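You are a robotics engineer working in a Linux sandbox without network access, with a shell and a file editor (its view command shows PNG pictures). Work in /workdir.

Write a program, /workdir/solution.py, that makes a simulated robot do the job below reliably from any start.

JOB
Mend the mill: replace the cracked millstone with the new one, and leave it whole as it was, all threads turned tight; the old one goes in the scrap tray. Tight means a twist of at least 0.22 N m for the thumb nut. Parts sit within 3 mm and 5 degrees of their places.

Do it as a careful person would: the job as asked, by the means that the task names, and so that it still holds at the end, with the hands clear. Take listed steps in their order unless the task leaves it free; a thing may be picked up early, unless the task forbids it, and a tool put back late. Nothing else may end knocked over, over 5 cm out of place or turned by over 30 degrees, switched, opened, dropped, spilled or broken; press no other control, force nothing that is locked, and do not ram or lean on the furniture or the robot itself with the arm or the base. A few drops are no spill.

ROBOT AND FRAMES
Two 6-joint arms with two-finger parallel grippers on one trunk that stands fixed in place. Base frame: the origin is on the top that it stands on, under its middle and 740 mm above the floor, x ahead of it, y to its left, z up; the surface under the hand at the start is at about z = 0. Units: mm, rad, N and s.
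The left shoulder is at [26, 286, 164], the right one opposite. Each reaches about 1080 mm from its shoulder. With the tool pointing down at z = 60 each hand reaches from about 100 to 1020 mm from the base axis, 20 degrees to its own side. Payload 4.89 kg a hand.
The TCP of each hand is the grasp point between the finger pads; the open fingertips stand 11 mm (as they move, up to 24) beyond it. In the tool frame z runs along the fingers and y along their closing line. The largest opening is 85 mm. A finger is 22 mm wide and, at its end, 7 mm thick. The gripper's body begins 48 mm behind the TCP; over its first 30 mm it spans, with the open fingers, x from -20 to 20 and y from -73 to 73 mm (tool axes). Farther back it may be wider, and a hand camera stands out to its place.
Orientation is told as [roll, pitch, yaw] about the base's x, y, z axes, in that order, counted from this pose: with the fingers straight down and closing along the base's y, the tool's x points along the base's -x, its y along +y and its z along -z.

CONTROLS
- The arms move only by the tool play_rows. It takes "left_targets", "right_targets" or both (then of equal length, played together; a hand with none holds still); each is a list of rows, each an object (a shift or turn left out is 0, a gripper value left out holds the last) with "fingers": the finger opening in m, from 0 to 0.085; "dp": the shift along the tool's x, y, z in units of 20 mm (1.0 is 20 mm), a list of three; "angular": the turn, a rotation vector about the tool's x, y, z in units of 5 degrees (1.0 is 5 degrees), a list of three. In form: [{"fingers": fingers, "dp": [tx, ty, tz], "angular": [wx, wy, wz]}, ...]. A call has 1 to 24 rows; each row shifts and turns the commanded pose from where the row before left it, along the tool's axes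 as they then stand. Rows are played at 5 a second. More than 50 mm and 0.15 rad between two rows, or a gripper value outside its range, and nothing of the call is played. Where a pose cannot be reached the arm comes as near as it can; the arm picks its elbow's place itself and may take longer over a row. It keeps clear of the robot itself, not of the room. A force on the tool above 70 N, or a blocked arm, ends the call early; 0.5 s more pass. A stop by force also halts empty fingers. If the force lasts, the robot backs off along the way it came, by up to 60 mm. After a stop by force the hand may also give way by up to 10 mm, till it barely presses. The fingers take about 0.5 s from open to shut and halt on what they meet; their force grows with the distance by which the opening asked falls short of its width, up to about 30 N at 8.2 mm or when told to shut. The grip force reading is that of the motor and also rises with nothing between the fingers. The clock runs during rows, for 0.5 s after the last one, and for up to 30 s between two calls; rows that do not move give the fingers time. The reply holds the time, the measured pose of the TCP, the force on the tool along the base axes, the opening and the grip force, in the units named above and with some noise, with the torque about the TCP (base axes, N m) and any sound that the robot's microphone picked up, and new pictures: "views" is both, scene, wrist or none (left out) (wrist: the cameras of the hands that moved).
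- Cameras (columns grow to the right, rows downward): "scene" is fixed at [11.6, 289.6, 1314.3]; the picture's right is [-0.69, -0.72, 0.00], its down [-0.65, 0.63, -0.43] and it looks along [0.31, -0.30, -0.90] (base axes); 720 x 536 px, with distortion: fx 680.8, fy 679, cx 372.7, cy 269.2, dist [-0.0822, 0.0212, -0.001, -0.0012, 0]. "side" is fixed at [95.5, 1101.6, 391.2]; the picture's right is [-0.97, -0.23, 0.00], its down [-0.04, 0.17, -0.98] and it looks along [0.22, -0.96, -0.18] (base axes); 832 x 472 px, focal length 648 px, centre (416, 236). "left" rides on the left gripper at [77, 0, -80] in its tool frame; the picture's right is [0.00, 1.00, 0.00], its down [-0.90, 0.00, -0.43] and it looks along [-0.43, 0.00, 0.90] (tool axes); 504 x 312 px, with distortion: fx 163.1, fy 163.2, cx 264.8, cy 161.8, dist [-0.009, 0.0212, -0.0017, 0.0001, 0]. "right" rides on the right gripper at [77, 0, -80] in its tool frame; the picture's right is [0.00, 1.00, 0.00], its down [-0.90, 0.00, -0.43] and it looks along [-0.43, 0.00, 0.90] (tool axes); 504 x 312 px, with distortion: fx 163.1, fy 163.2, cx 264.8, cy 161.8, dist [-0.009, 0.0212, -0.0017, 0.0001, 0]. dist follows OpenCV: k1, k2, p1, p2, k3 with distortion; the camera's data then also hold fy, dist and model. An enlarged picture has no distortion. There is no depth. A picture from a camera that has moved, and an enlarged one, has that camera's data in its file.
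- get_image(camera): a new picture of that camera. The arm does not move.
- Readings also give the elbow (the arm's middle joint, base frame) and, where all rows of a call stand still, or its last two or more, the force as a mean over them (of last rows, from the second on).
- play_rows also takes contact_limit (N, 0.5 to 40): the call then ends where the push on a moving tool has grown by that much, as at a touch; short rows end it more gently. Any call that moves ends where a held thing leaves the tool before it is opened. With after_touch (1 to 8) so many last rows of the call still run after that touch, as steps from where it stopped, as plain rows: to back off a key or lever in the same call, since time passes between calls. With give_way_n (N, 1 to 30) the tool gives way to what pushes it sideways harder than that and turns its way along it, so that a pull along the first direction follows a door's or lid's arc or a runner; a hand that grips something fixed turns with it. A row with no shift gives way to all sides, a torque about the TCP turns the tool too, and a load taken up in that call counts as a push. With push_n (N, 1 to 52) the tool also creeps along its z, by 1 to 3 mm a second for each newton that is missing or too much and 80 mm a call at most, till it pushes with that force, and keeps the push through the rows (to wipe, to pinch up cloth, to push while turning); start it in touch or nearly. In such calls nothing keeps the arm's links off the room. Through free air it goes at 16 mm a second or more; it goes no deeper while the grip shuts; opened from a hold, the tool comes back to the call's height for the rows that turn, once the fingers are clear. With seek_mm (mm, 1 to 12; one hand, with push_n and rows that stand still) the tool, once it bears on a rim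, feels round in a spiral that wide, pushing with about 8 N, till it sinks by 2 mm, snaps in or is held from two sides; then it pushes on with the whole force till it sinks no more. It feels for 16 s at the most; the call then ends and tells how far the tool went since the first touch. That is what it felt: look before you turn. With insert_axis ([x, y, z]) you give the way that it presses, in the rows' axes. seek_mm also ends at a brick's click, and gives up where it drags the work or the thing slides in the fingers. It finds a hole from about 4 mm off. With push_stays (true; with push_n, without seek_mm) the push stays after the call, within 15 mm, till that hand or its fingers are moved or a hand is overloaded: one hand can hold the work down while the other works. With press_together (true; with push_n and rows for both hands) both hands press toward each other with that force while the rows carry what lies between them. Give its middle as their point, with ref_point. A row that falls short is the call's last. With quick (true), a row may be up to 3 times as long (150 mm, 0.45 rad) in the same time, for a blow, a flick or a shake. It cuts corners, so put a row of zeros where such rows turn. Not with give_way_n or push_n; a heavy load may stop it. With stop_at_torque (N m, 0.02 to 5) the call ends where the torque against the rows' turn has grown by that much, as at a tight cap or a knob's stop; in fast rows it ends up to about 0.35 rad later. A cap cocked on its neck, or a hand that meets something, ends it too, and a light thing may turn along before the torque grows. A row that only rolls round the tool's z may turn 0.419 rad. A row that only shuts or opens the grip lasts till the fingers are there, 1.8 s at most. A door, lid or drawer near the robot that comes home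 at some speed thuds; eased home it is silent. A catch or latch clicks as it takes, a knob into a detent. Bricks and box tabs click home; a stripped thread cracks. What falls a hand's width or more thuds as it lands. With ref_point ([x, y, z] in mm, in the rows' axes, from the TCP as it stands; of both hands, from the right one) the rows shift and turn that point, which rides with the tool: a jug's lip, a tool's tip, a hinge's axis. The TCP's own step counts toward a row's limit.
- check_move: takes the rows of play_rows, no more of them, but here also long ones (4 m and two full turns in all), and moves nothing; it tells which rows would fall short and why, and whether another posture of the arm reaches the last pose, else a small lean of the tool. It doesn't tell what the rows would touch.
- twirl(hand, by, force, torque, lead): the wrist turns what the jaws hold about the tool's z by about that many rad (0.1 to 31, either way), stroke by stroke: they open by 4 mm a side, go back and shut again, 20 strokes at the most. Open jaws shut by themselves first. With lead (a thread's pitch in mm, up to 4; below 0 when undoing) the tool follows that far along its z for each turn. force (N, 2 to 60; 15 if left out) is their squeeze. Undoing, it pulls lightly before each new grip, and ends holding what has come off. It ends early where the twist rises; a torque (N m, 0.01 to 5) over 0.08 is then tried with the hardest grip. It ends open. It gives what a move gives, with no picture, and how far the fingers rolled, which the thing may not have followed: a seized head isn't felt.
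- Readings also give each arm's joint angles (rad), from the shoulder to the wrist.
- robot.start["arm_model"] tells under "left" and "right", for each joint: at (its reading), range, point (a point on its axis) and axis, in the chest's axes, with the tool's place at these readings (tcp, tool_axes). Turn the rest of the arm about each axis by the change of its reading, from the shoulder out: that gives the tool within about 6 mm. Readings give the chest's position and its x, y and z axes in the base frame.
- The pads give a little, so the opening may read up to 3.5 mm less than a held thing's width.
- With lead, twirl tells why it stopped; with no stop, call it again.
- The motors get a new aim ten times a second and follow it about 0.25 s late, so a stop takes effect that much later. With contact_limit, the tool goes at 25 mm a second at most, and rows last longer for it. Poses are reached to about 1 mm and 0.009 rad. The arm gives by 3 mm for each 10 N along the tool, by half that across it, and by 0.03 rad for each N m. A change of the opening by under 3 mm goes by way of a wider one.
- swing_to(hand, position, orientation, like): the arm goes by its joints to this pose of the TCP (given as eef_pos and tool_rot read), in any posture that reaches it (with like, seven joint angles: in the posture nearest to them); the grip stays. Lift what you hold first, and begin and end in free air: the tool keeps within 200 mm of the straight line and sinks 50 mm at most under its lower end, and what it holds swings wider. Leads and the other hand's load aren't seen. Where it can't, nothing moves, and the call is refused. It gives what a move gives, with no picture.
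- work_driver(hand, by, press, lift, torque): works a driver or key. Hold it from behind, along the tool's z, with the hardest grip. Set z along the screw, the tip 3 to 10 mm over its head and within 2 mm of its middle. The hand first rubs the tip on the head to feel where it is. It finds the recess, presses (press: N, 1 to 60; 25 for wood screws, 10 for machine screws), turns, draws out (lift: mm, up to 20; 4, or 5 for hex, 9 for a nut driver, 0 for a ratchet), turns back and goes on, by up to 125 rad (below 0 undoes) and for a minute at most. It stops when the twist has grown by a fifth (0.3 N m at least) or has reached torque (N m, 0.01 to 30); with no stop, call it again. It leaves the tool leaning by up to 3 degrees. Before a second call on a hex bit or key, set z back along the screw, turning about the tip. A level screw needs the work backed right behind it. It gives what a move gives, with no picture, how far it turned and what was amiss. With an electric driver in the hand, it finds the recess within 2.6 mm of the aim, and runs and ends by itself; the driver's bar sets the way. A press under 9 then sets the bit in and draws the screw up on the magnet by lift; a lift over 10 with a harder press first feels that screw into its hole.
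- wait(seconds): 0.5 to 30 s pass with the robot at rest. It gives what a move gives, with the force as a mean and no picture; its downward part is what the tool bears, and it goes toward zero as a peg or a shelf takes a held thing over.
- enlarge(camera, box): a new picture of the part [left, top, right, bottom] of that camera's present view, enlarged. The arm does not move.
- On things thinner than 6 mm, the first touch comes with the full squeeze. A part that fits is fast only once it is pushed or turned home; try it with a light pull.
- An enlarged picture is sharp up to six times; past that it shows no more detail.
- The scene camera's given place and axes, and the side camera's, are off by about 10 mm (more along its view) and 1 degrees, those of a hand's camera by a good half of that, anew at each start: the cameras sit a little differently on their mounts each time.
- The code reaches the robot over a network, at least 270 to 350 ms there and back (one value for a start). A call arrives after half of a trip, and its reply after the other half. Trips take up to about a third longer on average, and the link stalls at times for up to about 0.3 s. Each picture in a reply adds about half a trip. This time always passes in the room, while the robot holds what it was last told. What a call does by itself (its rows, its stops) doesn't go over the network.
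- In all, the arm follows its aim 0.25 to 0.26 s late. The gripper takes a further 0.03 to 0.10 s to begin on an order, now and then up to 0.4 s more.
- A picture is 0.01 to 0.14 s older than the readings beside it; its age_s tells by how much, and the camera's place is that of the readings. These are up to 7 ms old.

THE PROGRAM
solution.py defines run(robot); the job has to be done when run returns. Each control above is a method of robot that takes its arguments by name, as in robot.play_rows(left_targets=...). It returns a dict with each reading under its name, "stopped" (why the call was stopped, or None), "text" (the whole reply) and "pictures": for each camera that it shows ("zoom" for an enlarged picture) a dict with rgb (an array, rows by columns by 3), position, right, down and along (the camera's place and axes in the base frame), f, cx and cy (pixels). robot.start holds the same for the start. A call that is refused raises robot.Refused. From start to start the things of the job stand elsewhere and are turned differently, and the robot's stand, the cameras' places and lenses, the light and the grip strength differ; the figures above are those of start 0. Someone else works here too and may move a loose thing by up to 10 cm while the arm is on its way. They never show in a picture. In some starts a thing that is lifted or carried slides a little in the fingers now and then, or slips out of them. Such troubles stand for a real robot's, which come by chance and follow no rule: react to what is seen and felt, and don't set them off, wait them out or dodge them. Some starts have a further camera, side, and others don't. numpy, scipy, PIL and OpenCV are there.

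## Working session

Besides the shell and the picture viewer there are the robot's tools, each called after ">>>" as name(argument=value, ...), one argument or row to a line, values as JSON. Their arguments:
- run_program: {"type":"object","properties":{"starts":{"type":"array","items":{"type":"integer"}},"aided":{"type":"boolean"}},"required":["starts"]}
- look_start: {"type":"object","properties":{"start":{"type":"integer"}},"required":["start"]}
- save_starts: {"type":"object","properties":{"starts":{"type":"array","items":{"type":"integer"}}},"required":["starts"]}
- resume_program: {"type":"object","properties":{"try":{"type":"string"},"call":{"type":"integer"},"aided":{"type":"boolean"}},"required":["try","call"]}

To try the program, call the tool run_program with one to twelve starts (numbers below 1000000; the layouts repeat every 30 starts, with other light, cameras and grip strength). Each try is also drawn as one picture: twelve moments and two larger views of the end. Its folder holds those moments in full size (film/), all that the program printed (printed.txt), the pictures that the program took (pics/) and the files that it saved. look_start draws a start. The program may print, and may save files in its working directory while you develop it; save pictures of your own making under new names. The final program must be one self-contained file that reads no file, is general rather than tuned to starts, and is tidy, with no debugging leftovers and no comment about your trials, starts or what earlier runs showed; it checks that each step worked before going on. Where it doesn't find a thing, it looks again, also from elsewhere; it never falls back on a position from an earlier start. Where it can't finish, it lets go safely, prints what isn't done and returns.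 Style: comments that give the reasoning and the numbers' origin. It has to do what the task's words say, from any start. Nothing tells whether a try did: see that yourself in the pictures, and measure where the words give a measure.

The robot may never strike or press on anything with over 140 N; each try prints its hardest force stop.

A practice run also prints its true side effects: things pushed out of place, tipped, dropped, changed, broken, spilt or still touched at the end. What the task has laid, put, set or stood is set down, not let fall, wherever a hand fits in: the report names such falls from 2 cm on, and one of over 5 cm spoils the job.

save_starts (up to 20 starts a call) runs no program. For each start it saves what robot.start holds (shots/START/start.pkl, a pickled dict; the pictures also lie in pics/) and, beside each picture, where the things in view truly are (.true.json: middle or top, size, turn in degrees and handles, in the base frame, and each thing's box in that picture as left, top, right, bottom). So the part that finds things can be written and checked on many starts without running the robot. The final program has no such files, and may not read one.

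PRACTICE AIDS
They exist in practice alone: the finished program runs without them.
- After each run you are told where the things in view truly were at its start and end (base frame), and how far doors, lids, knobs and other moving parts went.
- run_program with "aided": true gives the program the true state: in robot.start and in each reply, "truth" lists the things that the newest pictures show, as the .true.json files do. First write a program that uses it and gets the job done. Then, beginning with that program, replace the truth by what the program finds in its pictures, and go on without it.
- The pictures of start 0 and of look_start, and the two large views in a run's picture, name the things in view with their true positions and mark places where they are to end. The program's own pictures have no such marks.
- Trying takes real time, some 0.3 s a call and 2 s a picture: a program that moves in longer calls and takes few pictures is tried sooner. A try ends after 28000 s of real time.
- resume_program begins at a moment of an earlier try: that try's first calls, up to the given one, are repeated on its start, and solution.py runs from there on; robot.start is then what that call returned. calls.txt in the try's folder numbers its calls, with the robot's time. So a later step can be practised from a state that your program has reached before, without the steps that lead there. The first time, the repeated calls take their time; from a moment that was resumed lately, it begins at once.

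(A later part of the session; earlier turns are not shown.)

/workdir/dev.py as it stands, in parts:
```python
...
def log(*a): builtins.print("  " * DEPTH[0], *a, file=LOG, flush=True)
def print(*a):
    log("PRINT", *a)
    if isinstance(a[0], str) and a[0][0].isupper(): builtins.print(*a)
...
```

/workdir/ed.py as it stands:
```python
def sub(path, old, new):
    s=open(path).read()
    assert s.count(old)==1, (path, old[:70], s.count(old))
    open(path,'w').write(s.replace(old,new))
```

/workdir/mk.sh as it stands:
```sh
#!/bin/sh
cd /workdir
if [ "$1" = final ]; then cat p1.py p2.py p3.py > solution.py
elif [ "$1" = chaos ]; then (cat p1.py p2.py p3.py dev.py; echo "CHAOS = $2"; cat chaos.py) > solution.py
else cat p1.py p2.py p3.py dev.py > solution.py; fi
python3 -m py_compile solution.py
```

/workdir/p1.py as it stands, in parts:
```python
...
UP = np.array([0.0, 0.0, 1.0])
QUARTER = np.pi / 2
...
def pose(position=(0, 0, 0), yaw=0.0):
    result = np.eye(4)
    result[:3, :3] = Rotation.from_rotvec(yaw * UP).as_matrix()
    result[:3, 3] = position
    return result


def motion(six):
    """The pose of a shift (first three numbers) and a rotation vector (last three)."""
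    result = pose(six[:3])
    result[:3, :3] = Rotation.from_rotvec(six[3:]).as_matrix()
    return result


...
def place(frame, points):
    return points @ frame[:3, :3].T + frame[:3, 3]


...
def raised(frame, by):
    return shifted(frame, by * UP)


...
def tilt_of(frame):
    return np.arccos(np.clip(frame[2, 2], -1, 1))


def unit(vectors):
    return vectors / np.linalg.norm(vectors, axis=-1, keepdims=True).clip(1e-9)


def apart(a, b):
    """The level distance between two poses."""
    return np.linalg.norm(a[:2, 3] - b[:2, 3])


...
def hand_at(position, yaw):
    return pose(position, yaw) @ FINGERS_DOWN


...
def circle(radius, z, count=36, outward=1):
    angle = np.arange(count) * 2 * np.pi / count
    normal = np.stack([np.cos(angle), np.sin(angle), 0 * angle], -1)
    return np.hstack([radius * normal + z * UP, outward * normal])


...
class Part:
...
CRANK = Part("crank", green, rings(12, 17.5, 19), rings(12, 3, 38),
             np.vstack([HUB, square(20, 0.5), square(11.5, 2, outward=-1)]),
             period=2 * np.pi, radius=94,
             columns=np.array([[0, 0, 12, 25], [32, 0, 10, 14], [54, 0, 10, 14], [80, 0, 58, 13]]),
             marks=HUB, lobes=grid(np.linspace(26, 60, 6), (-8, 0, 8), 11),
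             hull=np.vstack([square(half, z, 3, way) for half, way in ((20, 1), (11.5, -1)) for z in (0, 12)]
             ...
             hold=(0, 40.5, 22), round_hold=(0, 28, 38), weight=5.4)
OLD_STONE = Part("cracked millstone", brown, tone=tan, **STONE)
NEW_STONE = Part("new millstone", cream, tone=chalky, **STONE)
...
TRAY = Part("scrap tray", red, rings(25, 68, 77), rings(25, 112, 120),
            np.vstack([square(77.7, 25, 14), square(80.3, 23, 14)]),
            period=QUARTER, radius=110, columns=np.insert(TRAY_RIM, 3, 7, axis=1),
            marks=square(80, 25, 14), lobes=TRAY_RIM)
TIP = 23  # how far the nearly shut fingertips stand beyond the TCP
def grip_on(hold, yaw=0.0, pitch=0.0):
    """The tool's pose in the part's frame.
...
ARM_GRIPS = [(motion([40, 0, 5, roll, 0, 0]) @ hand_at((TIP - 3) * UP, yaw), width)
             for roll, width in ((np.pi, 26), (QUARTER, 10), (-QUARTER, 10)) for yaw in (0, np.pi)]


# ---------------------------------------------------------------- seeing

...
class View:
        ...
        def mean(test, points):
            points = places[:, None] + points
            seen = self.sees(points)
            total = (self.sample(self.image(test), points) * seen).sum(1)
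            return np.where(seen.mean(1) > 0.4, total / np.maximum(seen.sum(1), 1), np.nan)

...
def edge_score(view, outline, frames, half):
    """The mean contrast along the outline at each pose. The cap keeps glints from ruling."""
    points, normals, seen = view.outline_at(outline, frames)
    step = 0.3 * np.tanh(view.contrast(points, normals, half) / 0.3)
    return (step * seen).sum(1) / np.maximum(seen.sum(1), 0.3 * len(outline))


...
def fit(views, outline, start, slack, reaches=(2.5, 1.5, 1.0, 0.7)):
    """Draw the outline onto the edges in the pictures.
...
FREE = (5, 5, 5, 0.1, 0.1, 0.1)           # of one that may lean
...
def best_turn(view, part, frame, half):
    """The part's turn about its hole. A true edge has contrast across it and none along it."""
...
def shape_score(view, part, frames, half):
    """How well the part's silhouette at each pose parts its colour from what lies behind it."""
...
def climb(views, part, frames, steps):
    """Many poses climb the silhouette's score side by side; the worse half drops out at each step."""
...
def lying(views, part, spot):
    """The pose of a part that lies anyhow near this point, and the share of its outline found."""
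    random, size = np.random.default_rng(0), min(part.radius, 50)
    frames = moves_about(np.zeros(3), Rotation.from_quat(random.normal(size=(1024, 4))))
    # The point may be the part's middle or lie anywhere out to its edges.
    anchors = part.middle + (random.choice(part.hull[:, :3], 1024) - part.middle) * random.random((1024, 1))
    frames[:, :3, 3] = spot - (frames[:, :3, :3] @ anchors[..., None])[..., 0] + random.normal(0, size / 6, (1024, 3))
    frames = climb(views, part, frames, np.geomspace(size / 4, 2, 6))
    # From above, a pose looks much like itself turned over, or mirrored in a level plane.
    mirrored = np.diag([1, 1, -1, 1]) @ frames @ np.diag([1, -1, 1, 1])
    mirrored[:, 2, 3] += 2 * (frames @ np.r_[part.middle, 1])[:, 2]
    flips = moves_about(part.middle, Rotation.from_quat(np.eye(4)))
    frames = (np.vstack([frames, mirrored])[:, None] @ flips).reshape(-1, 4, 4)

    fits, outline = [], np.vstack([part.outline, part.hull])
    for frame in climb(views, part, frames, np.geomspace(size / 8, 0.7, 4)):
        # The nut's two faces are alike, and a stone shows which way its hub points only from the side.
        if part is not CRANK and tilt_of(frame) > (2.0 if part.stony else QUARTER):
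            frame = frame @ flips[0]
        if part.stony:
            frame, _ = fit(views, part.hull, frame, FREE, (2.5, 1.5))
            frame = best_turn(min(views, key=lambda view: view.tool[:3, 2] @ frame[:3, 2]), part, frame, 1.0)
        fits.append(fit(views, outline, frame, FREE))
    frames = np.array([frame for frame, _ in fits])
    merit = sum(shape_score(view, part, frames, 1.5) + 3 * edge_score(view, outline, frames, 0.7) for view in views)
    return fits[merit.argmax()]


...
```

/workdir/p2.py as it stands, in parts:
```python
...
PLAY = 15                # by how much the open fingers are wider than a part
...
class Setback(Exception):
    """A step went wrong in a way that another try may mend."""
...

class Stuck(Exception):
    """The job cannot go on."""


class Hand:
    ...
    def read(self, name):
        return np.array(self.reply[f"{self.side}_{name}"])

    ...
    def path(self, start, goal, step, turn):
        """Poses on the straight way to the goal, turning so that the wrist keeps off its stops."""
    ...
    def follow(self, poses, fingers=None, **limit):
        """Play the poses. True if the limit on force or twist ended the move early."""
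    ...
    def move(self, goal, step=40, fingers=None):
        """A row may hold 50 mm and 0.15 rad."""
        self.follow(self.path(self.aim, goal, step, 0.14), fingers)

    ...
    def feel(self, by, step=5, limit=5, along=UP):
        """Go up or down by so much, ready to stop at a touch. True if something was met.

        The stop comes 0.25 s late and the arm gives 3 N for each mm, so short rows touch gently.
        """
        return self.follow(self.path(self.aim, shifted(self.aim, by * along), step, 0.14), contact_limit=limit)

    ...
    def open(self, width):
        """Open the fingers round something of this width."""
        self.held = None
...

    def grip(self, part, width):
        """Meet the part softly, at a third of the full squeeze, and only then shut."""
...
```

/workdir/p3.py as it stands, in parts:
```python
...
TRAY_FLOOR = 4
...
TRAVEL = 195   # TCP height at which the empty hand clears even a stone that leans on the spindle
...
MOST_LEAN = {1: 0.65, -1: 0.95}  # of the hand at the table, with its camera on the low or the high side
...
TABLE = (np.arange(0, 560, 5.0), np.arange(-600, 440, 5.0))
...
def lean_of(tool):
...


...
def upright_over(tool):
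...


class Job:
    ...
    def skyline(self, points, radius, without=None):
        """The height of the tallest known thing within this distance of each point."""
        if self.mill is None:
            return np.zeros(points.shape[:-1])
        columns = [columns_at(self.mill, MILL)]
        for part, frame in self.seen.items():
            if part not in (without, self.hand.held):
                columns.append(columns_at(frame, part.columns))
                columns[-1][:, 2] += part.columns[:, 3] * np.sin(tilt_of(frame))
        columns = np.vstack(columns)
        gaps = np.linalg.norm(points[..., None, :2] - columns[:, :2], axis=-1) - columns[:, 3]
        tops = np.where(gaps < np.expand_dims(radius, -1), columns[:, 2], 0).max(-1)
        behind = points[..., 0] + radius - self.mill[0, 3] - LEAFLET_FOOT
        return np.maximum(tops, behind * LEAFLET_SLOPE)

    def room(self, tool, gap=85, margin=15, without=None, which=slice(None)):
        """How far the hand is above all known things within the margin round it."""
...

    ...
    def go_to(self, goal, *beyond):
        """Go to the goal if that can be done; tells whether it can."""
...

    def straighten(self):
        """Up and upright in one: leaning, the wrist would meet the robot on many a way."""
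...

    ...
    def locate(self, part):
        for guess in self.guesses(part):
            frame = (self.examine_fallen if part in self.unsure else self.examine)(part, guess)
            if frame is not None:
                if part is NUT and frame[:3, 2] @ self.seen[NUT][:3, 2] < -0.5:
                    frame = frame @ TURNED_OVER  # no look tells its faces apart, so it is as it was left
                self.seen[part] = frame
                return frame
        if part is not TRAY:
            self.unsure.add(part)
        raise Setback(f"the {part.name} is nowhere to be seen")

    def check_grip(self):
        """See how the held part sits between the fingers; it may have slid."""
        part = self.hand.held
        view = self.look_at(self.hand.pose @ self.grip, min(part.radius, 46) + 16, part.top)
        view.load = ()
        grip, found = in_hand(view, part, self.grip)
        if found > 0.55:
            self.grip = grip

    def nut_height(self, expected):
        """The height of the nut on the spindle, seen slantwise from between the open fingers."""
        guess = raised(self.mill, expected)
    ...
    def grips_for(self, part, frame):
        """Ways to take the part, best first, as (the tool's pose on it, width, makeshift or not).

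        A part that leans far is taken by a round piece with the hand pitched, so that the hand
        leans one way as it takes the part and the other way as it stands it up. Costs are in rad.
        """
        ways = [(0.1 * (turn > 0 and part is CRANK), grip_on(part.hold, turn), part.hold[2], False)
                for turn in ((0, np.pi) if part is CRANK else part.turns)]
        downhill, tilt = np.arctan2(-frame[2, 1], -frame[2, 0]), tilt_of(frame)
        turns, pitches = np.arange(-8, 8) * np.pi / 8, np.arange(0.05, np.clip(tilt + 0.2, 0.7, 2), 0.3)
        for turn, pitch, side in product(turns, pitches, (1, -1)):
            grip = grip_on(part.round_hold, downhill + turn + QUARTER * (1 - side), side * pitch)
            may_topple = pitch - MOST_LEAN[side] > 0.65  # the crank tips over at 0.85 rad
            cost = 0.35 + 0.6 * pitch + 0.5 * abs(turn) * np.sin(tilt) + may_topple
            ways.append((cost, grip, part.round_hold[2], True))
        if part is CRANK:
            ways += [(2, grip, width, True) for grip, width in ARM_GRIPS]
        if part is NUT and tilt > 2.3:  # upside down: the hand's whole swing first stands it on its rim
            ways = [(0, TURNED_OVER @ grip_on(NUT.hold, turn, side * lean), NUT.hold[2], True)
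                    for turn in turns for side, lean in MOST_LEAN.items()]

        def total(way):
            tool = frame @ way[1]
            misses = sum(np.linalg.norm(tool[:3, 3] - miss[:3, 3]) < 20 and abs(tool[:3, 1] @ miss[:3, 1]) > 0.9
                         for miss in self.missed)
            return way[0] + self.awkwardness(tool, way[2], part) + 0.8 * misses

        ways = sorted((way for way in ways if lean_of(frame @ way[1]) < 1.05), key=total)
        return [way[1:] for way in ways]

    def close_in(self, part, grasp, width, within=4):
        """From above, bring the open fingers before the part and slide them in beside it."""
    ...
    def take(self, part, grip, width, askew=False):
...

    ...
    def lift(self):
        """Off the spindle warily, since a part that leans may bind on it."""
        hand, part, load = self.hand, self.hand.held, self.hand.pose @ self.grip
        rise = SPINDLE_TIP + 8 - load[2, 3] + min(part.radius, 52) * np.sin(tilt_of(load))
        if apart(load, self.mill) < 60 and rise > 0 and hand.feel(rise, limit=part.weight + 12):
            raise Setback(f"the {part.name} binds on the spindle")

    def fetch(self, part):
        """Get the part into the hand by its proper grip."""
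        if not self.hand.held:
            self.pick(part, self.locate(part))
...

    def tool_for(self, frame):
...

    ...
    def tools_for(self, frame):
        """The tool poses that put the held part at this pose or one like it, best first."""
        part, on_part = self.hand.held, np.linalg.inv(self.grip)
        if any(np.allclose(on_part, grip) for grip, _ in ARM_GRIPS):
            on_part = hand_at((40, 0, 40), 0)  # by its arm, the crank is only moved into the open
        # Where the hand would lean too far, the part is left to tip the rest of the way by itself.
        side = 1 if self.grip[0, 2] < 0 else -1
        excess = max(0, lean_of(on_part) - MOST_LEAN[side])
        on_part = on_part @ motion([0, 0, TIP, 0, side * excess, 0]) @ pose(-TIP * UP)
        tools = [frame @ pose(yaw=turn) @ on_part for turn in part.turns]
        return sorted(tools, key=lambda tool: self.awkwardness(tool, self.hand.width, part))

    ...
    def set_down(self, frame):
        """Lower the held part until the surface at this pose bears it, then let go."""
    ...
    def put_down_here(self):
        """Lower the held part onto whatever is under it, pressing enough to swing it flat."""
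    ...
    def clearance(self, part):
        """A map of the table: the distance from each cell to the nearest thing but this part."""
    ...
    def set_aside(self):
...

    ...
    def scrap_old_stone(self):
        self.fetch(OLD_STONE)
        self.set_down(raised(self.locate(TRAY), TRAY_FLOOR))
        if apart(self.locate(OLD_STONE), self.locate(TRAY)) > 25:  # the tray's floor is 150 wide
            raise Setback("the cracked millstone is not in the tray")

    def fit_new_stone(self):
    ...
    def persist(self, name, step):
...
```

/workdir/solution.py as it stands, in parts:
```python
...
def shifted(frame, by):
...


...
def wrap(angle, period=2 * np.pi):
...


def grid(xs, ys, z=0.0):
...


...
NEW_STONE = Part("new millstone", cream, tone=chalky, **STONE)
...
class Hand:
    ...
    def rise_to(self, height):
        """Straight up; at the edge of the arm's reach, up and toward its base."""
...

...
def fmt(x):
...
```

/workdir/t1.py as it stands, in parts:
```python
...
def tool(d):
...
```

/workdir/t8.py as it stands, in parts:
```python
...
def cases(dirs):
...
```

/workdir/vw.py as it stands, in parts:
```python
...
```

```bash
cd /workdir && cat t8.py chaos.py flip.py; ls *.py | tr '\n' ' '; grep -n "" runs/029_start30/calls.txt | sed -n '135,165p' | cut -c1-150
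```

```text
"""offline test of lying() on all logged cases"""
from vw import *
import time, multiprocessing as mp
def cases(dirs):
    out=[]
    for d in dirs:
        for l in open(d+'/log.txt'):
            m=re.match(r'\s*lying \((.*?)\) (\w+) \[(.*?)\]',l)
            if m: out.append((d,[int(x[1:]) for x in m[1].split()],m[2],np.array(m[3].split(),float)))
    return out
P={'crank':CRANK,'nut':NUT,'new':NEW_STONE,'cracked':OLD_STONE}
def one(c):
    d,ns,pn,spot=c; part=P[pn]
    V=[lv(d,n) for n in ns]
    tr=[x for v in V for x in v.x['truth'] if part.name in x['name']]
    t=time.time(); T,f=lying(V,part,spot); dt=time.time()-t
    sh=np.mean([shape_score(v,part,T[None],1.5) for v in V])
    c={'crank':(36,0,29),'nut':(0,0,8)}.get(pn,(0,0,25))
    if not tr: return (2,'%s %s %s notruth f%.2f s%.2f'%(d[5:],ns[0],pn,f,sh))
    tr=tr[0]; e=place(T,np.array(c))-tr['centre']; et=np.degrees(tilt_of(T))-tr['tilt']
    if pn=='nut': et=min(et,180-np.degrees(tilt_of(T))-tr['tilt'],key=abs)
    far=np.linalg.norm(spot[:2]-tr['centre'][:2])>90
    bad=np.linalg.norm(e)>5 or abs(et)>7
    return (2 if far else int(bad),'%s v%d %s tilt %d: err %s dtilt %.0f f%.2f s%.2f %.1fs %s'%(d[5:],ns[0],pn,tr['tilt'],e.round(1),et,f,sh,dt,'FAR' if far else 'BAD' if bad else ''))
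if __name__=='__main__':
    C=cases(sys.argv[2:])
    with mp.Pool(2) as p: R=p.map(one,C,1)
    for k,s in R:
        if k or sys.argv[1]=='all': print(s)
    g=[s for k,s in R if k==0]
    print('good',len(g),'bad',sum(k==1 for k,s in R),'min f',min(re.search(r' f(\S+)',s)[1] for s in g),'min s',min(re.search(r' s(\S+) ',s[12:])[1] for s in g))

# ======== dev only: deliberate drops to exercise the recovery
CH = dict(left=CHAOS["n"], rng=None)
_go = Job.go_to
def go_to(self, goal, *beyond):
    h = self.hand
    if CH["rng"] is None: CH["rng"] = np.random.default_rng(int(abs(self.robot.start["right_eef_pos"][0] * 10)) + int(self.robot.start["pictures"]["right"]["rgb"].sum()) + CHAOS["seed"])
    if h.held and CH["left"] and not self.askew and h.held in CHAOS["parts"]():
        way = self.way_to(goal)
        ks = [k for k, t in enumerate(way[:-1]) if CHAOS["d"][0] < apart(t @ self.grip, self.mill) < CHAOS["d"][1] and (t @ self.grip)[2, 3] > 60]
        if ks and CH["rng"].random() < CHAOS["p"] and h.reaches(*way[3::4], goal, *beyond):
            k = int(CH["rng"].choice(ks)); CH["left"] -= 1
            part = h.held
            if k > 20: h.follow(way[:k - 20]); way = way[k - 20:]; k = 20
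            way = way[:k + 3]
            rows = h.rows(way); rows[k]["fingers"] = 0.07
            log("DROP", fmt(part), fmt(way[k] @ self.grip), "d=%.0f" % apart(way[k] @ self.grip, self.mill))
            h.reply = self.robot.play_rows(right_targets=rows); h.aim = way[-1] if not h.reply["stopped"] else h.pose; h.held = None
            raise Slip(part)
    return _go(self, goal, *beyond)
Job.go_to = go_to

# ======== dev only: turn the nut over and forget it
def _flip(self):
    if not CTX.get("flipping"):
        CTX["flipping"] = True
        self.seen[NUT] = self.seen[NUT] @ TURNED_OVER; self.unsure.add(NUT)
    self.fetch(NUT); self.set_aside()
Job.take_off_crank = _flip
for n in "scrap_old_stone fit_new_stone fit_crank".split(): setattr(Job, n, lambda self: None)
chaos.py dev.py ed.py exp.py flip.py lib0.py lib1.py mont.py p1.py p2.py p3.py per0.py sm.py solution.py st.py t0.py t1.py t10.py t11.py t12.py t13.py t14.py t15.py t16.py t2.py t3.py t4.py t5.py t6.py t7.py t8.py t9.py vw.py 135:135 230.8 s play_rows
136:136 231.1 s enlarge
137:137 233.9 s check_move
138:138 237.3 s play_rows
139:139 237.7 s enlarge
140:140 238.2 s check_move
141:141 241.5 s play_rows
142:142 241.8 s enlarge
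143:143 242.3 s check_move
144:144 245.6 s play_rows
145:145 245.9 s enlarge
146:146 253.6 s check_move
147:147 258.1 s play_rows
148:148 259.5 s play_rows
149:149 261.4 s play_rows
150:150 262.4 s play_rows
151:151 263.5 s play_rows
152:152 265.4 s play_rows
153:153 266.6 s play_rows
154:154 267.9 s play_rows
155:155 269.3 s play_rows
156:156 270.8 s play_rows
157:157 271.1 s check_move
158:158 272.8 s play_rows
159:159 273.1 s check_move
160:160 275.0 s play_rows
161:161 275.3 s enlarge
162:162 275.9 s check_move
163:163 277.5 s play_rows
164:164 277.9 s enlarge
165:165 279.6 s check_move
```

```bash
cd /workdir && python3 - <<'EOF'
from ed import sub
sub('p1.py','''    fits, outline = [], np.vstack([part.outline, part.hull])
    for frame in climb(views, part, frames, np.geomspace(size / 8, 0.7, 4)):
        # The nut's two faces are alike, and a stone shows which way its hub points only from the side.
        if part is not CRANK and tilt_of(frame) > (2.0 if part.stony else QUARTER):
            frame = frame @ flips[0]
        if part.stony:
            frame, _ = fit(views, part.hull, frame, FREE, (2.5, 1.5))
            frame = best_turn(min(views, key=lambda view: view.tool[:3, 2] @ frame[:3, 2]), part, frame, 1.0)
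        fits.append(fit(views, outline, frame, FREE))
    frames = np.array([frame for frame, _ in fits])
    merit = sum(shape_score(view, part, frames, 1.5) + 3 * edge_score(view, outline, frames, 0.7) for view in views)
    return fits[merit.argmax()]
''','''    def rated(outline, start):
        frame, found = fit(views, outline, start, FREE)
        scores = [shape_score(view, part, frame[None], 1.5) + 3 * edge_score(view, outline, [frame], 0.7)
                  for view in views]
        return np.sum(scores), frame, found

    fits = []
    for frame in climb(views, part, frames, np.geomspace(size / 8, 0.7, 4)):
        # The nut's two faces are alike, and so are a stone's in silhouette, unless it stands on edge.
        if part is not CRANK and tilt_of(frame) > (2.0 if part.stony else QUARTER):
            frame = frame @ flips[0]
        if part.stony:
            frame, _ = fit(views, part.hull, frame, FREE, (2.5, 1.5))
            if tilt_of(frame) < 1.1:
                fits.append(rated(UNDERSIDE, frame @ flips[0]))
            frame = best_turn(min(views, key=lambda view: view.tool[:3, 2] @ frame[:3, 2]), part, frame, 1.0)
        fits.append(rated(np.vstack([part.outline, part.hull]), frame))
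    if DEBUG: print(sorted((round(f[0],2),int(np.degrees(tilt_of(f[1]))),round(f[2],2)) for f in fits)[::-1][:1], [max([(round(f[0],2),round(f[2],2)) for f in fits if (tilt_of(f[1])>2)==k],default=None) for k in (0,1)])
    return max(fits, key=lambda result: result[0])[1:]
''')
sub('p1.py','''OLD_STONE = Part(''','''DEBUG = 0
UNDERSIDE = np.vstack([circle(52, 0.5, 48), circle(30, 0, 36, -1), circle(19, 0, 36), circle(8, 0, 16, -1)])
OLD_STONE = Part(''')
EOF
cat > t17.py <<'EOF'
import t8,vw,glob,os,sys,io,contextlib,multiprocessing as mp
vw.DEBUG=1
def one(c):
    b=io.StringIO()
    with contextlib.redirect_stdout(b): r=t8.one(c)
    return r[1]+' '+b.getvalue().strip().replace('np.float64','')
if __name__=='__main__':
    C=[c for c in t8.cases([d for d in sorted(glob.glob('runs/01[89]*')+glob.glob('runs/0[2-9]*')) if os.path.exists(d+'/log.txt')]) if c[2] in('new','cracked')]
    with mp.Pool(2) as p:
        for r in p.imap(one,C): print(r,flush=True)
EOF
timeout 570 python3 t17.py
```

```text
018_start6 v47 new tilt 13: err [  4.7   0.4 -23.8] dtilt 155 f0.59 s0.75 12.7s BAD [((3.88), 168, (0.59))] [((3.74), (0.73)), ((3.88), (0.59))]
018_start6 v52 new tilt 28: err [ 10.6  -4.  -20. ] dtilt 124 f0.59 s0.64 11.6s BAD [((3.48), 152, (0.59))] [((3.41), (0.83)), ((3.48), (0.59))]
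018_start6 v57 new tilt 0: err [-0.5  0.4 -0.5] dtilt 0 f0.90 s0.72 9.3s  [((4.04), 0, (0.9))] [((4.04), (0.9)), ((3.72), (0.58))]
018_start6 v62 new tilt 54: err [-0.1  0.3  0.1] dtilt -0 f0.78 s0.98 10.5s  [((4.85), 53, (0.78))] [((4.85), (0.78)), ((4.3), (0.56))]
018_start6 v67 new tilt 0: err [-0.2 -0.1  0.2] dtilt 0 f0.86 s0.70 10.4s  [((3.87), 0, (0.87))] [((3.87), (0.87)), ((3.25), (0.5))]
024_start4 v14 cracked tilt 0: err [ 0.3 -0.2 -0. ] dtilt 0 f0.79 s0.71 9.6s  [((3.55), 0, (0.79))] [((3.55), (0.79)), ((3.49), (0.62))]
024_start4 v17 cracked tilt 0: err [-0.1 -0.2  0.1] dtilt 0 f0.77 s0.90 11.3s  [((4.14), 0, (0.77))] [((4.14), (0.77)), ((3.97), (0.56))]
024_start4 v22 cracked tilt 0: err [ 0.3  0.1 -0.3] dtilt 0 f0.81 s0.91 9.6s  [((4.2), 0, (0.81))] [((4.2), (0.81)), ((4.12), (0.62))]
026_start19 v14 cracked tilt 151: err [-0.4  0.4  1.8] dtilt 0 f0.92 s0.76 8.9s  [((4.39), 151, (0.92))] [((3.35), (0.56)), ((4.39), (0.92))]
026_start19 v19 cracked tilt 151: err [-0.3  0.4  1.1] dtilt -0 f0.90 s0.94 10.0s  [((5.05), 150, (0.9))] [((3.34), (0.56)), ((5.05), (0.9))]
026_start19 v24 cracked tilt 151: err [-0.4  0.3  1.4] dtilt 0 f0.91 s0.94 9.8s  [((5.05), 151, (0.91))] [((3.31), (0.55)), ((5.05), (0.91))]
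026_start19 v29 cracked tilt 151: err [-0.3  0.1  1.1] dtilt 0 f0.89 s0.91 10.3s  [((4.96), 151, (0.89))] [((3.3), (0.54)), ((4.96), (0.89))]
026_start19 v34 cracked tilt 151: err [-0.4  0.5  0.9] dtilt -0 f0.90 s0.95 10.5s  [((5.08), 150, (0.9))] [((3.25), (0.54)), ((5.08), (0.9))]
026_start19 v39 cracked tilt 151: err [-0.5  0.3  0.9] dtilt -0 f0.88 s0.96 11.1s  [((5.09), 150, (0.88))] [((3.16), (0.53)), ((5.09), (0.88))]
026_start19 v44 cracked tilt 151: err [-0.3  0.5  1. ] dtilt -0 f0.93 s0.92 11.2s  [((4.99), 150, (0.93))] [((3.37), (0.56)), ((4.99), (0.93))]
026_start21 v14 cracked tilt 7: err [-0.1  0.4  0.3] dtilt -0 f0.82 s0.98 11.9s  [((4.34), 6, (0.82))] [((4.34), (0.82)), ((4.0), (0.62))]
026_start21 v19 cracked tilt 13: err [ -0.5   4.9 -23.1] dtilt 154 f0.59 s1.10 11.2s BAD [((4.72), 166, (0.59))] [((4.17), (0.85)), ((4.72), (0.59))]
026_start22 v25 new tilt 0: err [-0.  -0.1  0.4] dtilt 0 f0.86 s0.80 9.8s  [((4.34), 0, (0.86))] [((4.34), (0.86)), ((3.97), (0.66))]
026_start24 v19 new tilt 24: err [-0.1  0.6  0.5] dtilt 0 f0.82 s0.89 9.8s  [((4.62), 24, (0.82))] [((4.62), (0.82)), ((4.26), (0.64))]
028_start33 v16 cracked tilt 0: err [-0.4  0.   0.9] dtilt 0 f0.91 s0.99 10.2s  [((4.63), 0, (0.91))] [((4.63), (0.91)), ((4.31), (0.7))]
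028_start35 v21 new tilt 25: err [ 162.9 -462.    62.4] dtilt 123 f0.31 s0.42 10.4s FAR [((1.88), 147, (0.31))] [((1.85), (0.36)), ((1.88), (0.31))]
028_start35 v24 new tilt 25: err [ 160.8 -385.    33.7] dtilt 1 f0.26 s0.58 11.7s FAR [((2.34), 26, (0.26))] [((2.34), (0.26)), ((1.88), (0.24))]
028_start35 v27 new tilt 25: err [ 150.5 -243.1   25.7] dtilt 62 f0.18 s0.53 8.2s FAR [((2.08), 87, (0.18))] [((2.08), (0.18)), None]
028_start35 v30 new tilt 25: err [ 149.5 -364.6   65.3] dtilt 45 f0.30 s0.50 9.4s FAR [((1.92), 69, (0.3))] [((1.92), (0.3)), ((1.9), (0.34))]
028_start35 v33 new tilt 25: err [ 177.3 -370.1   24.3] dtilt 64 f0.31 s0.57 10.8s FAR [((2.64), 88, (0.31))] [((2.64), (0.31)), ((1.67), (0.26))]
028_start35 v36 new tilt 25: err [ 116.5 -337.9  111.6] dtilt 70 f0.29 s0.41 9.4s FAR [((1.94), 95, (0.29))] [((1.94), (0.29)), None]
028_start35 v39 new tilt 25: err [ 136.8 -369.9  121.3] dtilt 62 f0.32 s0.39 11.0s FAR [((2.03), 86, (0.35))] [((2.03), (0.35)), ((2.01), (0.3))]
028_start35 v44 new tilt 25: err [ 0.1 -0.1  1.3] dtilt -0 f0.81 s0.69 11.9s  [((3.97), 24, (0.82))] [((3.97), (0.82)), ((3.95), (0.58))]
028_start35 v50 new tilt 0: err [  0.2  -0.5 -23.5] dtilt 180 f0.57 s0.89 13.5s BAD [((4.16), 179, (0.57))] [((4.15), (0.79)), ((4.16), (0.57))]
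028_start35 v56 new tilt 0: err [-0.3 -0.   0.7] dtilt 0 f0.78 s0.81 11.0s  [((4.18), 0, (0.78))] [((4.18), (0.78)), ((4.12), (0.59))]
028_start37 v19 new tilt 45: err [ -1.   16.7 -15. ] dtilt 91 f0.58 s0.94 11.0s BAD [((4.17), 135, (0.58))] [((4.11), (0.82)), ((4.17), (0.58))]
029_start30 v14 cracked tilt 180: err [-0.2 -0.2 -0.7] dtilt -0 f0.90 s0.70 12.3s  [((3.96), 179, (0.9))] [((3.66), (0.41)), ((3.96), (0.9))]
029_start30 v19 cracked tilt 180: err [-0.2 -0.4 -0.1] dtilt -0 f0.90 s0.65 11.3s  [((3.82), 179, (0.9))] [((3.61), (0.42)), ((3.82), (0.9))]
029_start30 v24 cracked tilt 180: err [-0.3 -0.2 -0.9] dtilt -1 f0.90 s0.67 11.5s  [((3.87), 179, (0.9))] [((3.52), (0.42)), ((3.87), (0.9))]
029_start30 v29 cracked tilt 180: err [ 0.3  0.1 -0.1] dtilt -1 f0.90 s0.67 11.8s  [((3.89), 179, (0.9))] [((3.63), (0.47)), ((3.89), (0.9))]
029_start30 v34 cracked tilt 180: err [0.3 0.1 0.1] dtilt -1 f0.89 s0.65 12.5s  [((3.79), 179, (0.89))] [((3.45), (0.38)), ((3.79), (0.89))]
029_start30 v39 cracked tilt 180: err [ 0.4  0.2 -1. ] dtilt -1 f0.91 s0.69 12.3s  [((3.92), 179, (0.92))] [((3.61), (0.41)), ((3.92), (0.92))]
029_start30 v44 cracked tilt 180: err [ 0.3 -0.3 -0.8] dtilt -1 f0.88 s0.71 12.6s  [((4.0), 179, (0.88))] [((3.64), (0.35)), ((4.0), (0.88))]
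029_start30 v49 cracked tilt 180: err [ 0.2 -0.6 -0.5] dtilt -1 f0.90 s0.67 12.5s  [((3.89), 179, (0.9))] [((3.48), (0.33)), ((3.89), (0.9))]
029_start30 v54 cracked tilt 180: err [ 0.3 -0.6 -0.6] dtilt -1 f0.89 s0.66 11.8s  [((3.86), 179, (0.89))] [((3.61), (0.38)), ((3.86), (0.89))]
029_start44 v19 new tilt 0: err [ 0.4  0.4 -0.2] dtilt 0 f0.89 s0.83 11.3s  [((4.52), 0, (0.89))] [((4.52), (0.89)), ((4.04), (0.72))]
029_start47 v34 cracked tilt 0: err [ -0.1  -0.  -24.8] dtilt 179 f0.50 s1.03 13.3s BAD [((4.47), 179, (0.5))] [((4.23), (0.72)), ((4.47), (0.5))]
```

```bash
cd /workdir && python3 - <<'EOF'
from ed import sub
s=open('p1.py').read()
import re
s=re.sub(r'    if DEBUG: .*\n','',s).replace('DEBUG = 0\n','')
open('p1.py','w').write(s)
sub('p1.py',"return np.sum(scores), frame, found","return np.mean(scores) + found, frame, found")
EOF
(python3 t8.py bad $(for d in runs/018* runs/02[1-9]*; do [ -f $d/log.txt ] && echo $d; done) > t8.out 2>&1 &) ; sleep 5; grep -n "def \|^class " /workdir/dev.py | head -3; ls runs/020_start8 runs/022_start4 | head -20; grep -ln "resume" *.py
```

```text
7:def log(*a): builtins.print("  " * DEPTH[0], *a, file=LOG, flush=True)
8:def print(*a):
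11:def fmt(x):
runs/020_start8:
calls.txt
film
film.png
printed.txt
solution.py

runs/022_start4:
calls.txt
film
film.png
printed.txt
solution.py
```

```bash
cd /workdir && python3 - <<'EOF'
from ed import sub
sub('p1.py','''             for roll, width in ((np.pi, 26), (QUARTER, 10), (-QUARTER, 10)) for yaw in (0, np.pi)]
''','''             for roll, width in ((np.pi, 26), (QUARTER, 10), (-QUARTER, 10)) for yaw in (0, np.pi)]
# And for a stone: across its ring, which is 26 mm thick, from its +x side, 20 mm deep.
RING_GRIPS = [motion([0, 0, 13, 0, QUARTER, 0]) @ hand_at((32 + TIP) * UP, yaw) for yaw in (QUARTER, -QUARTER)]
''')
sub('p2.py','''class Stuck(Exception):''','''class NoGrip(Setback):
    def __init__(self, part):
        super().__init__(f"the {part.name} lies where the fingers cannot take it")


class Stuck(Exception):''')
sub('p3.py','''                    for turn in turns for side, lean in MOST_LEAN.items()]

''','''                    for turn in turns for side, lean in MOST_LEAN.items()]
        ways = [way for way in ways if lean_of(frame @ way[1]) < 1.05]
        if part.stony and tilt > 2.3:  # upside down it leans on its hub, with one side of its ring raised
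            ways = [(0, pose(yaw=downhill + np.pi + turn) @ grip, part.top, True)
                    for turn in np.linspace(-1.2, 1.2, 9) for grip in RING_GRIPS]
            ways = [way for way in ways if self.room(frame @ way[1], part.top + PLAY, 0, part) > 0]

''')
sub('p3.py','''        ways = sorted((way for way in ways if lean_of(frame @ way[1]) < 1.05), key=total)
        return [way[1:] for way in ways]
''','''        return [way[1:] for way in sorted(ways, key=total)]
''')
sub('p3.py','''        self.unsure.add(part)
        raise Setback(f"the {part.name} lies where the fingers cannot take it")
''','''        self.unsure.add(part)
        if part.stony and tilt_of(frame) > 2.9:
            self.topple(part, frame)
        raise NoGrip(part)

    def topple(self, part, frame):
        """A stone that balances on its hub offers no grip. A press on its ring makes it lean: into
        the tray if it stands there, else away from the arm."""
        middle, tray = frame[:3, 3], self.seen[TRAY]
        toward = tray[:2, 3] - middle[:2] if 25 < apart(frame, tray) < 100 else middle[:2] - self.hand.base
        if self.go_to(hand_at(middle + 44 * unit(np.r_[toward, 0]) + (TIP + 15) * UP, 0)):
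            self.hand.follow([self.hand.aim], fingers=0)
            self.hand.feel(-35, step=3, limit=10)
''')
sub('p3.py','''            raise Setback(f"the {part.name} binds on the spindle")
''','''            raise Setback(f"the {part.name} binds on the spindle")
        if lean_of(hand.aim) > 0.9:
            hand.move(raised(hand.aim, 30), step=15)  # over the tray's rim
            self.straighten()
''')
sub('p3.py','''        side = 1 if self.grip[0, 2] < 0 else -1
        excess = max(0, lean_of(on_part) - MOST_LEAN[side])
        on_part = on_part @ motion([0, 0, TIP, 0, side * excess, 0]) @ pose(-TIP * UP)
''','''        up = on_part[2, :3]  # in the tool's axes, where the camera is at +x
        excess = max(0, lean_of(on_part) - MOST_LEAN[1 if up[0] < -0.1 else -1])
        if excess:
            on_part = on_part @ motion(np.r_[TIP * UP, excess * unit(np.cross(up, UP))]) @ pose(-TIP * UP)
            on_part = raised(on_part, -min(0, place(on_part @ self.grip, part.hull[:, :3])[:, 2].min()))
''')
sub('p3.py','''        self.fetch(OLD_STONE)
        self.set_down(raised(self.locate(TRAY), TRAY_FLOOR))
        if apart(self.locate(OLD_STONE), self.locate(TRAY)) > 25:  # the tray's floor is 150 wide
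            raise Setback("the cracked millstone is not in the tray")
''','''        with suppress(NoGrip):  # it may have fallen where it belongs
            self.fetch(OLD_STONE)
            self.set_down(raised(self.locate(TRAY), TRAY_FLOOR))
        stone = self.locate(OLD_STONE)
        middle = place(np.linalg.inv(self.locate(TRAY)) @ stone, OLD_STONE.middle)
        if abs(middle).max() > 50:  # the tray's floor is 150 mm wide
            raise Setback("the cracked millstone is not in the tray")
''')
EOF
cat > chk.py <<'EOF'
exec(open('p1.py').read());exec(open('p2.py').read());exec(open('p3.py').read())
np.set_printoptions(precision=2,suppress=True)
for g in RING_GRIPS: print(g)
for pitch in (1.4,-1.4):
    on=grip_on(CRANK.round_hold,0,pitch); grip=np.linalg.inv(on)
    side = 1 if grip[0, 2] < 0 else -1
    ex=max(0, lean_of(on) - MOST_LEAN[side]); up=on[2,:3]
    print(side,up,[0,side*ex,0],ex*unit(np.cross(up,UP)))
EOF
python3 chk.py; cat t8.out
```

```text
[[-0. -0. -1. 55.]
 [-1.  0.  0.  0.]
 [ 0.  1. -0. 13.]
 [ 0.  0.  0.  1.]]
[[-0.  0. -1. 55.]
 [ 1.  0.  0.  0.]
 [ 0. -1. -0. 13.]
 [ 0.  0.  0.  1.]]
1 [-0.99  0.   -0.17] [0, np.float64(0.7499999999999999), 0] [ 0.    0.75 -0.  ]
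-1 [ 0.99  0.   -0.17] [0, np.float64(-0.44999999999999996), 0] [ 0.   -0.45  0.  ]
```

```bash
cd /workdir && python3 - <<'EOF'
from ed import sub
sub('p3.py','''                columns[-1][:, 2] += part.columns[:, 3] * np.sin(tilt_of(frame))
''','''                columns[-1][:, 2] += part.columns[:, 3] * np.sin(tilt_of(frame)) + part.top * max(0, -frame[2, 2])
''')
EOF
cat > over.py <<'EOF'

# ======== dev only: stand the new stone on its rim, push it over, and recover it
def _over(self):
    hand, part = self.hand, NEW_STONE
    rng = np.random.default_rng(int(self.robot.start["pictures"]["right"]["rgb"].sum()) + OVER["seed"])
    for trial in range(OVER["n"]):
        frame = self.locate(part)
        for turn in rng.permutation(16) * np.pi / 8:
            grip = grip_on(part.round_hold, turn, -0.95); grasp = frame @ grip; ready = grasp @ pose(-22 * UP); above = raised(ready, 60)
            if self.room(grasp, 53, 5, part) > 0 and self.go_to(above, ready, grasp, upright_over(grasp)): break
        self.close_in(part, grasp, 38, 9); self.take(part, grip, 38, True)
        hand.move(raised(hand.aim, 30)); self.straighten()
        cells, clear = grid(*TABLE), self.clearance(part).ravel()
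        ok = np.flatnonzero((clear > 75) & (cells[:, 0] > 150) & (np.linalg.norm(cells - self.mill[:3, 3], axis=1) < 280))
        if not len(ok): ok = [clear.argmax()]
        for _ in range(40):
            rim = pose(cells[rng.choice(ok)] + 52 * UP, rng.uniform(0, 6.28)) @ motion([0, 0, 0, 0, QUARTER, 0]) @ pose(-13 * UP)
            tool = min((self.tool_for(rim @ pose(yaw=a)) for a in np.arange(0, 6.28, 0.005)), key=lean_of)
            if self.go_to(raised(tool, 40), raised(tool, -10), upright_over(tool)): break
        self.put_down_here()
        log("DROP on rim", fmt(rim), "hub toward", np.degrees(np.arctan2(rim[1, 2], rim[0, 2])).round())
        if trial < OVER["rim"]:
            pass
        else:
            yaw = np.arctan2(rim[1, 2], rim[0, 2]); yaw = wrap(yaw, np.pi)
            start = hand_at(rim[:3, 3] - 30 * rim[:3, 2] + (40 + TIP) * UP, yaw)
            self.go_to(raised(start, 80)); hand.follow([hand.aim], fingers=0); hand.move(start)
            hand.move(shifted(start, 45 * rim[:3, 2]), step=8); hand.rise_to(TRAVEL)
        self.unsure.add(part)
        t0 = hand.reply["clock"]
        self.persist("recover", lambda: (self.fetch(part), self.set_aside()))
        print("Recovered in %.0f s." % (hand.reply["clock"] - t0))
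Job.take_off_nut = _over
for n in "take_off_crank scrap_old_stone fit_new_stone fit_crank fit_nut inspect".split(): setattr(Job, n, lambda self: None)
EOF
./mk.sh && echo 'OVER=dict(n=3,rim=1,seed=0)' >> solution.py && cat over.py >> solution.py; sleep 240; cat t8.out
```

```text
(no output)
```

>>> run_program(
  starts=[4,8],
  aided=true,
)

```text
start 4: the program ran to its end; ended at 704 s after 419 calls; force stops 0; side effects: none; picture: runs/030_start4/film.png
truly, at the start (base frame, mm): new millstone middle [215.0, 246.0, 25.0], turned -175.0 degrees; mill crank middle [321.0, 4.0, 113.0], turned -90.0 degrees; thumb nut middle [320.0, 40.0, 104.0], turned -90.0 degrees; cracked millstone middle [320.0, 40.0, 71.0], turned -90.0 degrees; scrap tray top [324.0, -225.0, 4.0], turned -66.0 degrees; press spindle middle [380.0, 365.0, 56.0], turned -90.0 degrees; leaflet middle [575.0, -37.0, 133.0], turned -88.0 degrees; spindle holder middle [380.0, 365.0, 18.0], turned -90.0 degrees; pressing block middle [380.0, 470.0, 18.0], turned -90.0 degrees; leaflet middle [594.0, 660.0, 133.0], turned -90.0 degrees; scrap tray middle [324.0, -225.0, 13.0], turned -66.0 degrees; wing nut middle [286.0, 385.0, 12.0], turned -50.0 degrees; wing nut middle [286.0, 470.0, 12.0], turned -90.0 degrees
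truly, at the end (base frame, mm): new millstone middle [164.0, 171.0, 25.0], turned -180.0 degrees; mill crank middle [321.0, 4.0, 113.0], turned -90.0 degrees; thumb nut middle [320.0, 40.0, 104.0], turned -90.0 degrees; cracked millstone middle [320.0, 40.0, 71.0], turned -90.0 degrees; scrap tray top [324.0, -225.0, 4.0], turned -66.0 degrees; press spindle middle [380.0, 365.0, 56.0], turned -90.0 degrees; wing nut middle [286.0, 385.0, 12.0], turned -50.0 degrees; cross beam middle [196.0, 450.0, 14.0], turned -87.0 degrees; spindle holder middle [380.0, 365.0, 18.0], turned -90.0 degrees; wing nut middle [286.0, 470.0, 12.0], turned -90.0 degrees
Could not take off the thumb nut: the new millstone slipped out of the fingers.
Recovered in 66 s.
Could not take off the thumb nut: the new millstone slipped out of the fingers.
Could not recover: the new millstone slipped out of the fingers.
Recovered in 122 s.
Could not recover: the new millstone slipped out of the fingers.
Recovered in 111 s.
Recovered in 55 s.
The mill is mended.

start 8: the program ran to its end; ended at 473 s after 292 calls; force stops 0; side effects: none; picture: runs/030_start8/film.png
truly, at the start (base frame, mm): new millstone middle [375.0, 190.0, 25.0], turned 95.0 degrees; mill crank middle [321.0, -46.0, 113.0], turned -90.0 degrees; thumb nut middle [320.0, -10.0, 104.0], turned -90.0 degrees; cracked millstone middle [320.0, -10.0, 71.0], turned -90.0 degrees; scrap tray top [280.0, -245.0, 4.0], turned -101.0 degrees; leaflet middle [572.0, 10.0, 133.0], turned -98.0 degrees; press spindle middle [380.0, 315.0, 56.0], turned -90.0 degrees; spindle holder middle [380.0, 315.0, 18.0], turned -90.0 degrees; scrap tray middle [280.0, -245.0, 13.0], turned -101.0 degrees
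truly, at the end (base frame, mm): new millstone middle [290.0, 165.0, 25.0], turned -180.0 degrees; mill crank middle [320.0, -46.0, 113.0], turned -90.0 degrees; thumb nut middle [320.0, -10.0, 104.0], turned -90.0 degrees; cracked millstone middle [320.0, -10.0, 71.0], turned -90.0 degrees; scrap tray top [280.0, -245.0, 4.0], turned -101.0 degrees; press spindle middle [380.0, 315.0, 56.0], turned -90.0 degrees; spindle holder middle [380.0, 315.0, 18.0], turned -90.0 degrees; wing nut middle [286.0, 335.0, 12.0], turned -50.0 degrees; leaflet middle [572.0, 10.0, 133.0], turned -98.0 degrees; cross beam middle [196.0, 400.0, 14.0], turned -87.0 degrees; wing nut middle [286.0, 420.0, 12.0], turned -90.0 degrees; pressing block middle [380.0, 420.0, 18.0], turned -90.0 degrees
Recovered in 56 s.
Could not take off the thumb nut: the arm cannot reach that far.
Recovered in 59 s.
Recovered in 59 s.
Recovered in 59 s.
The mill is mended.
```

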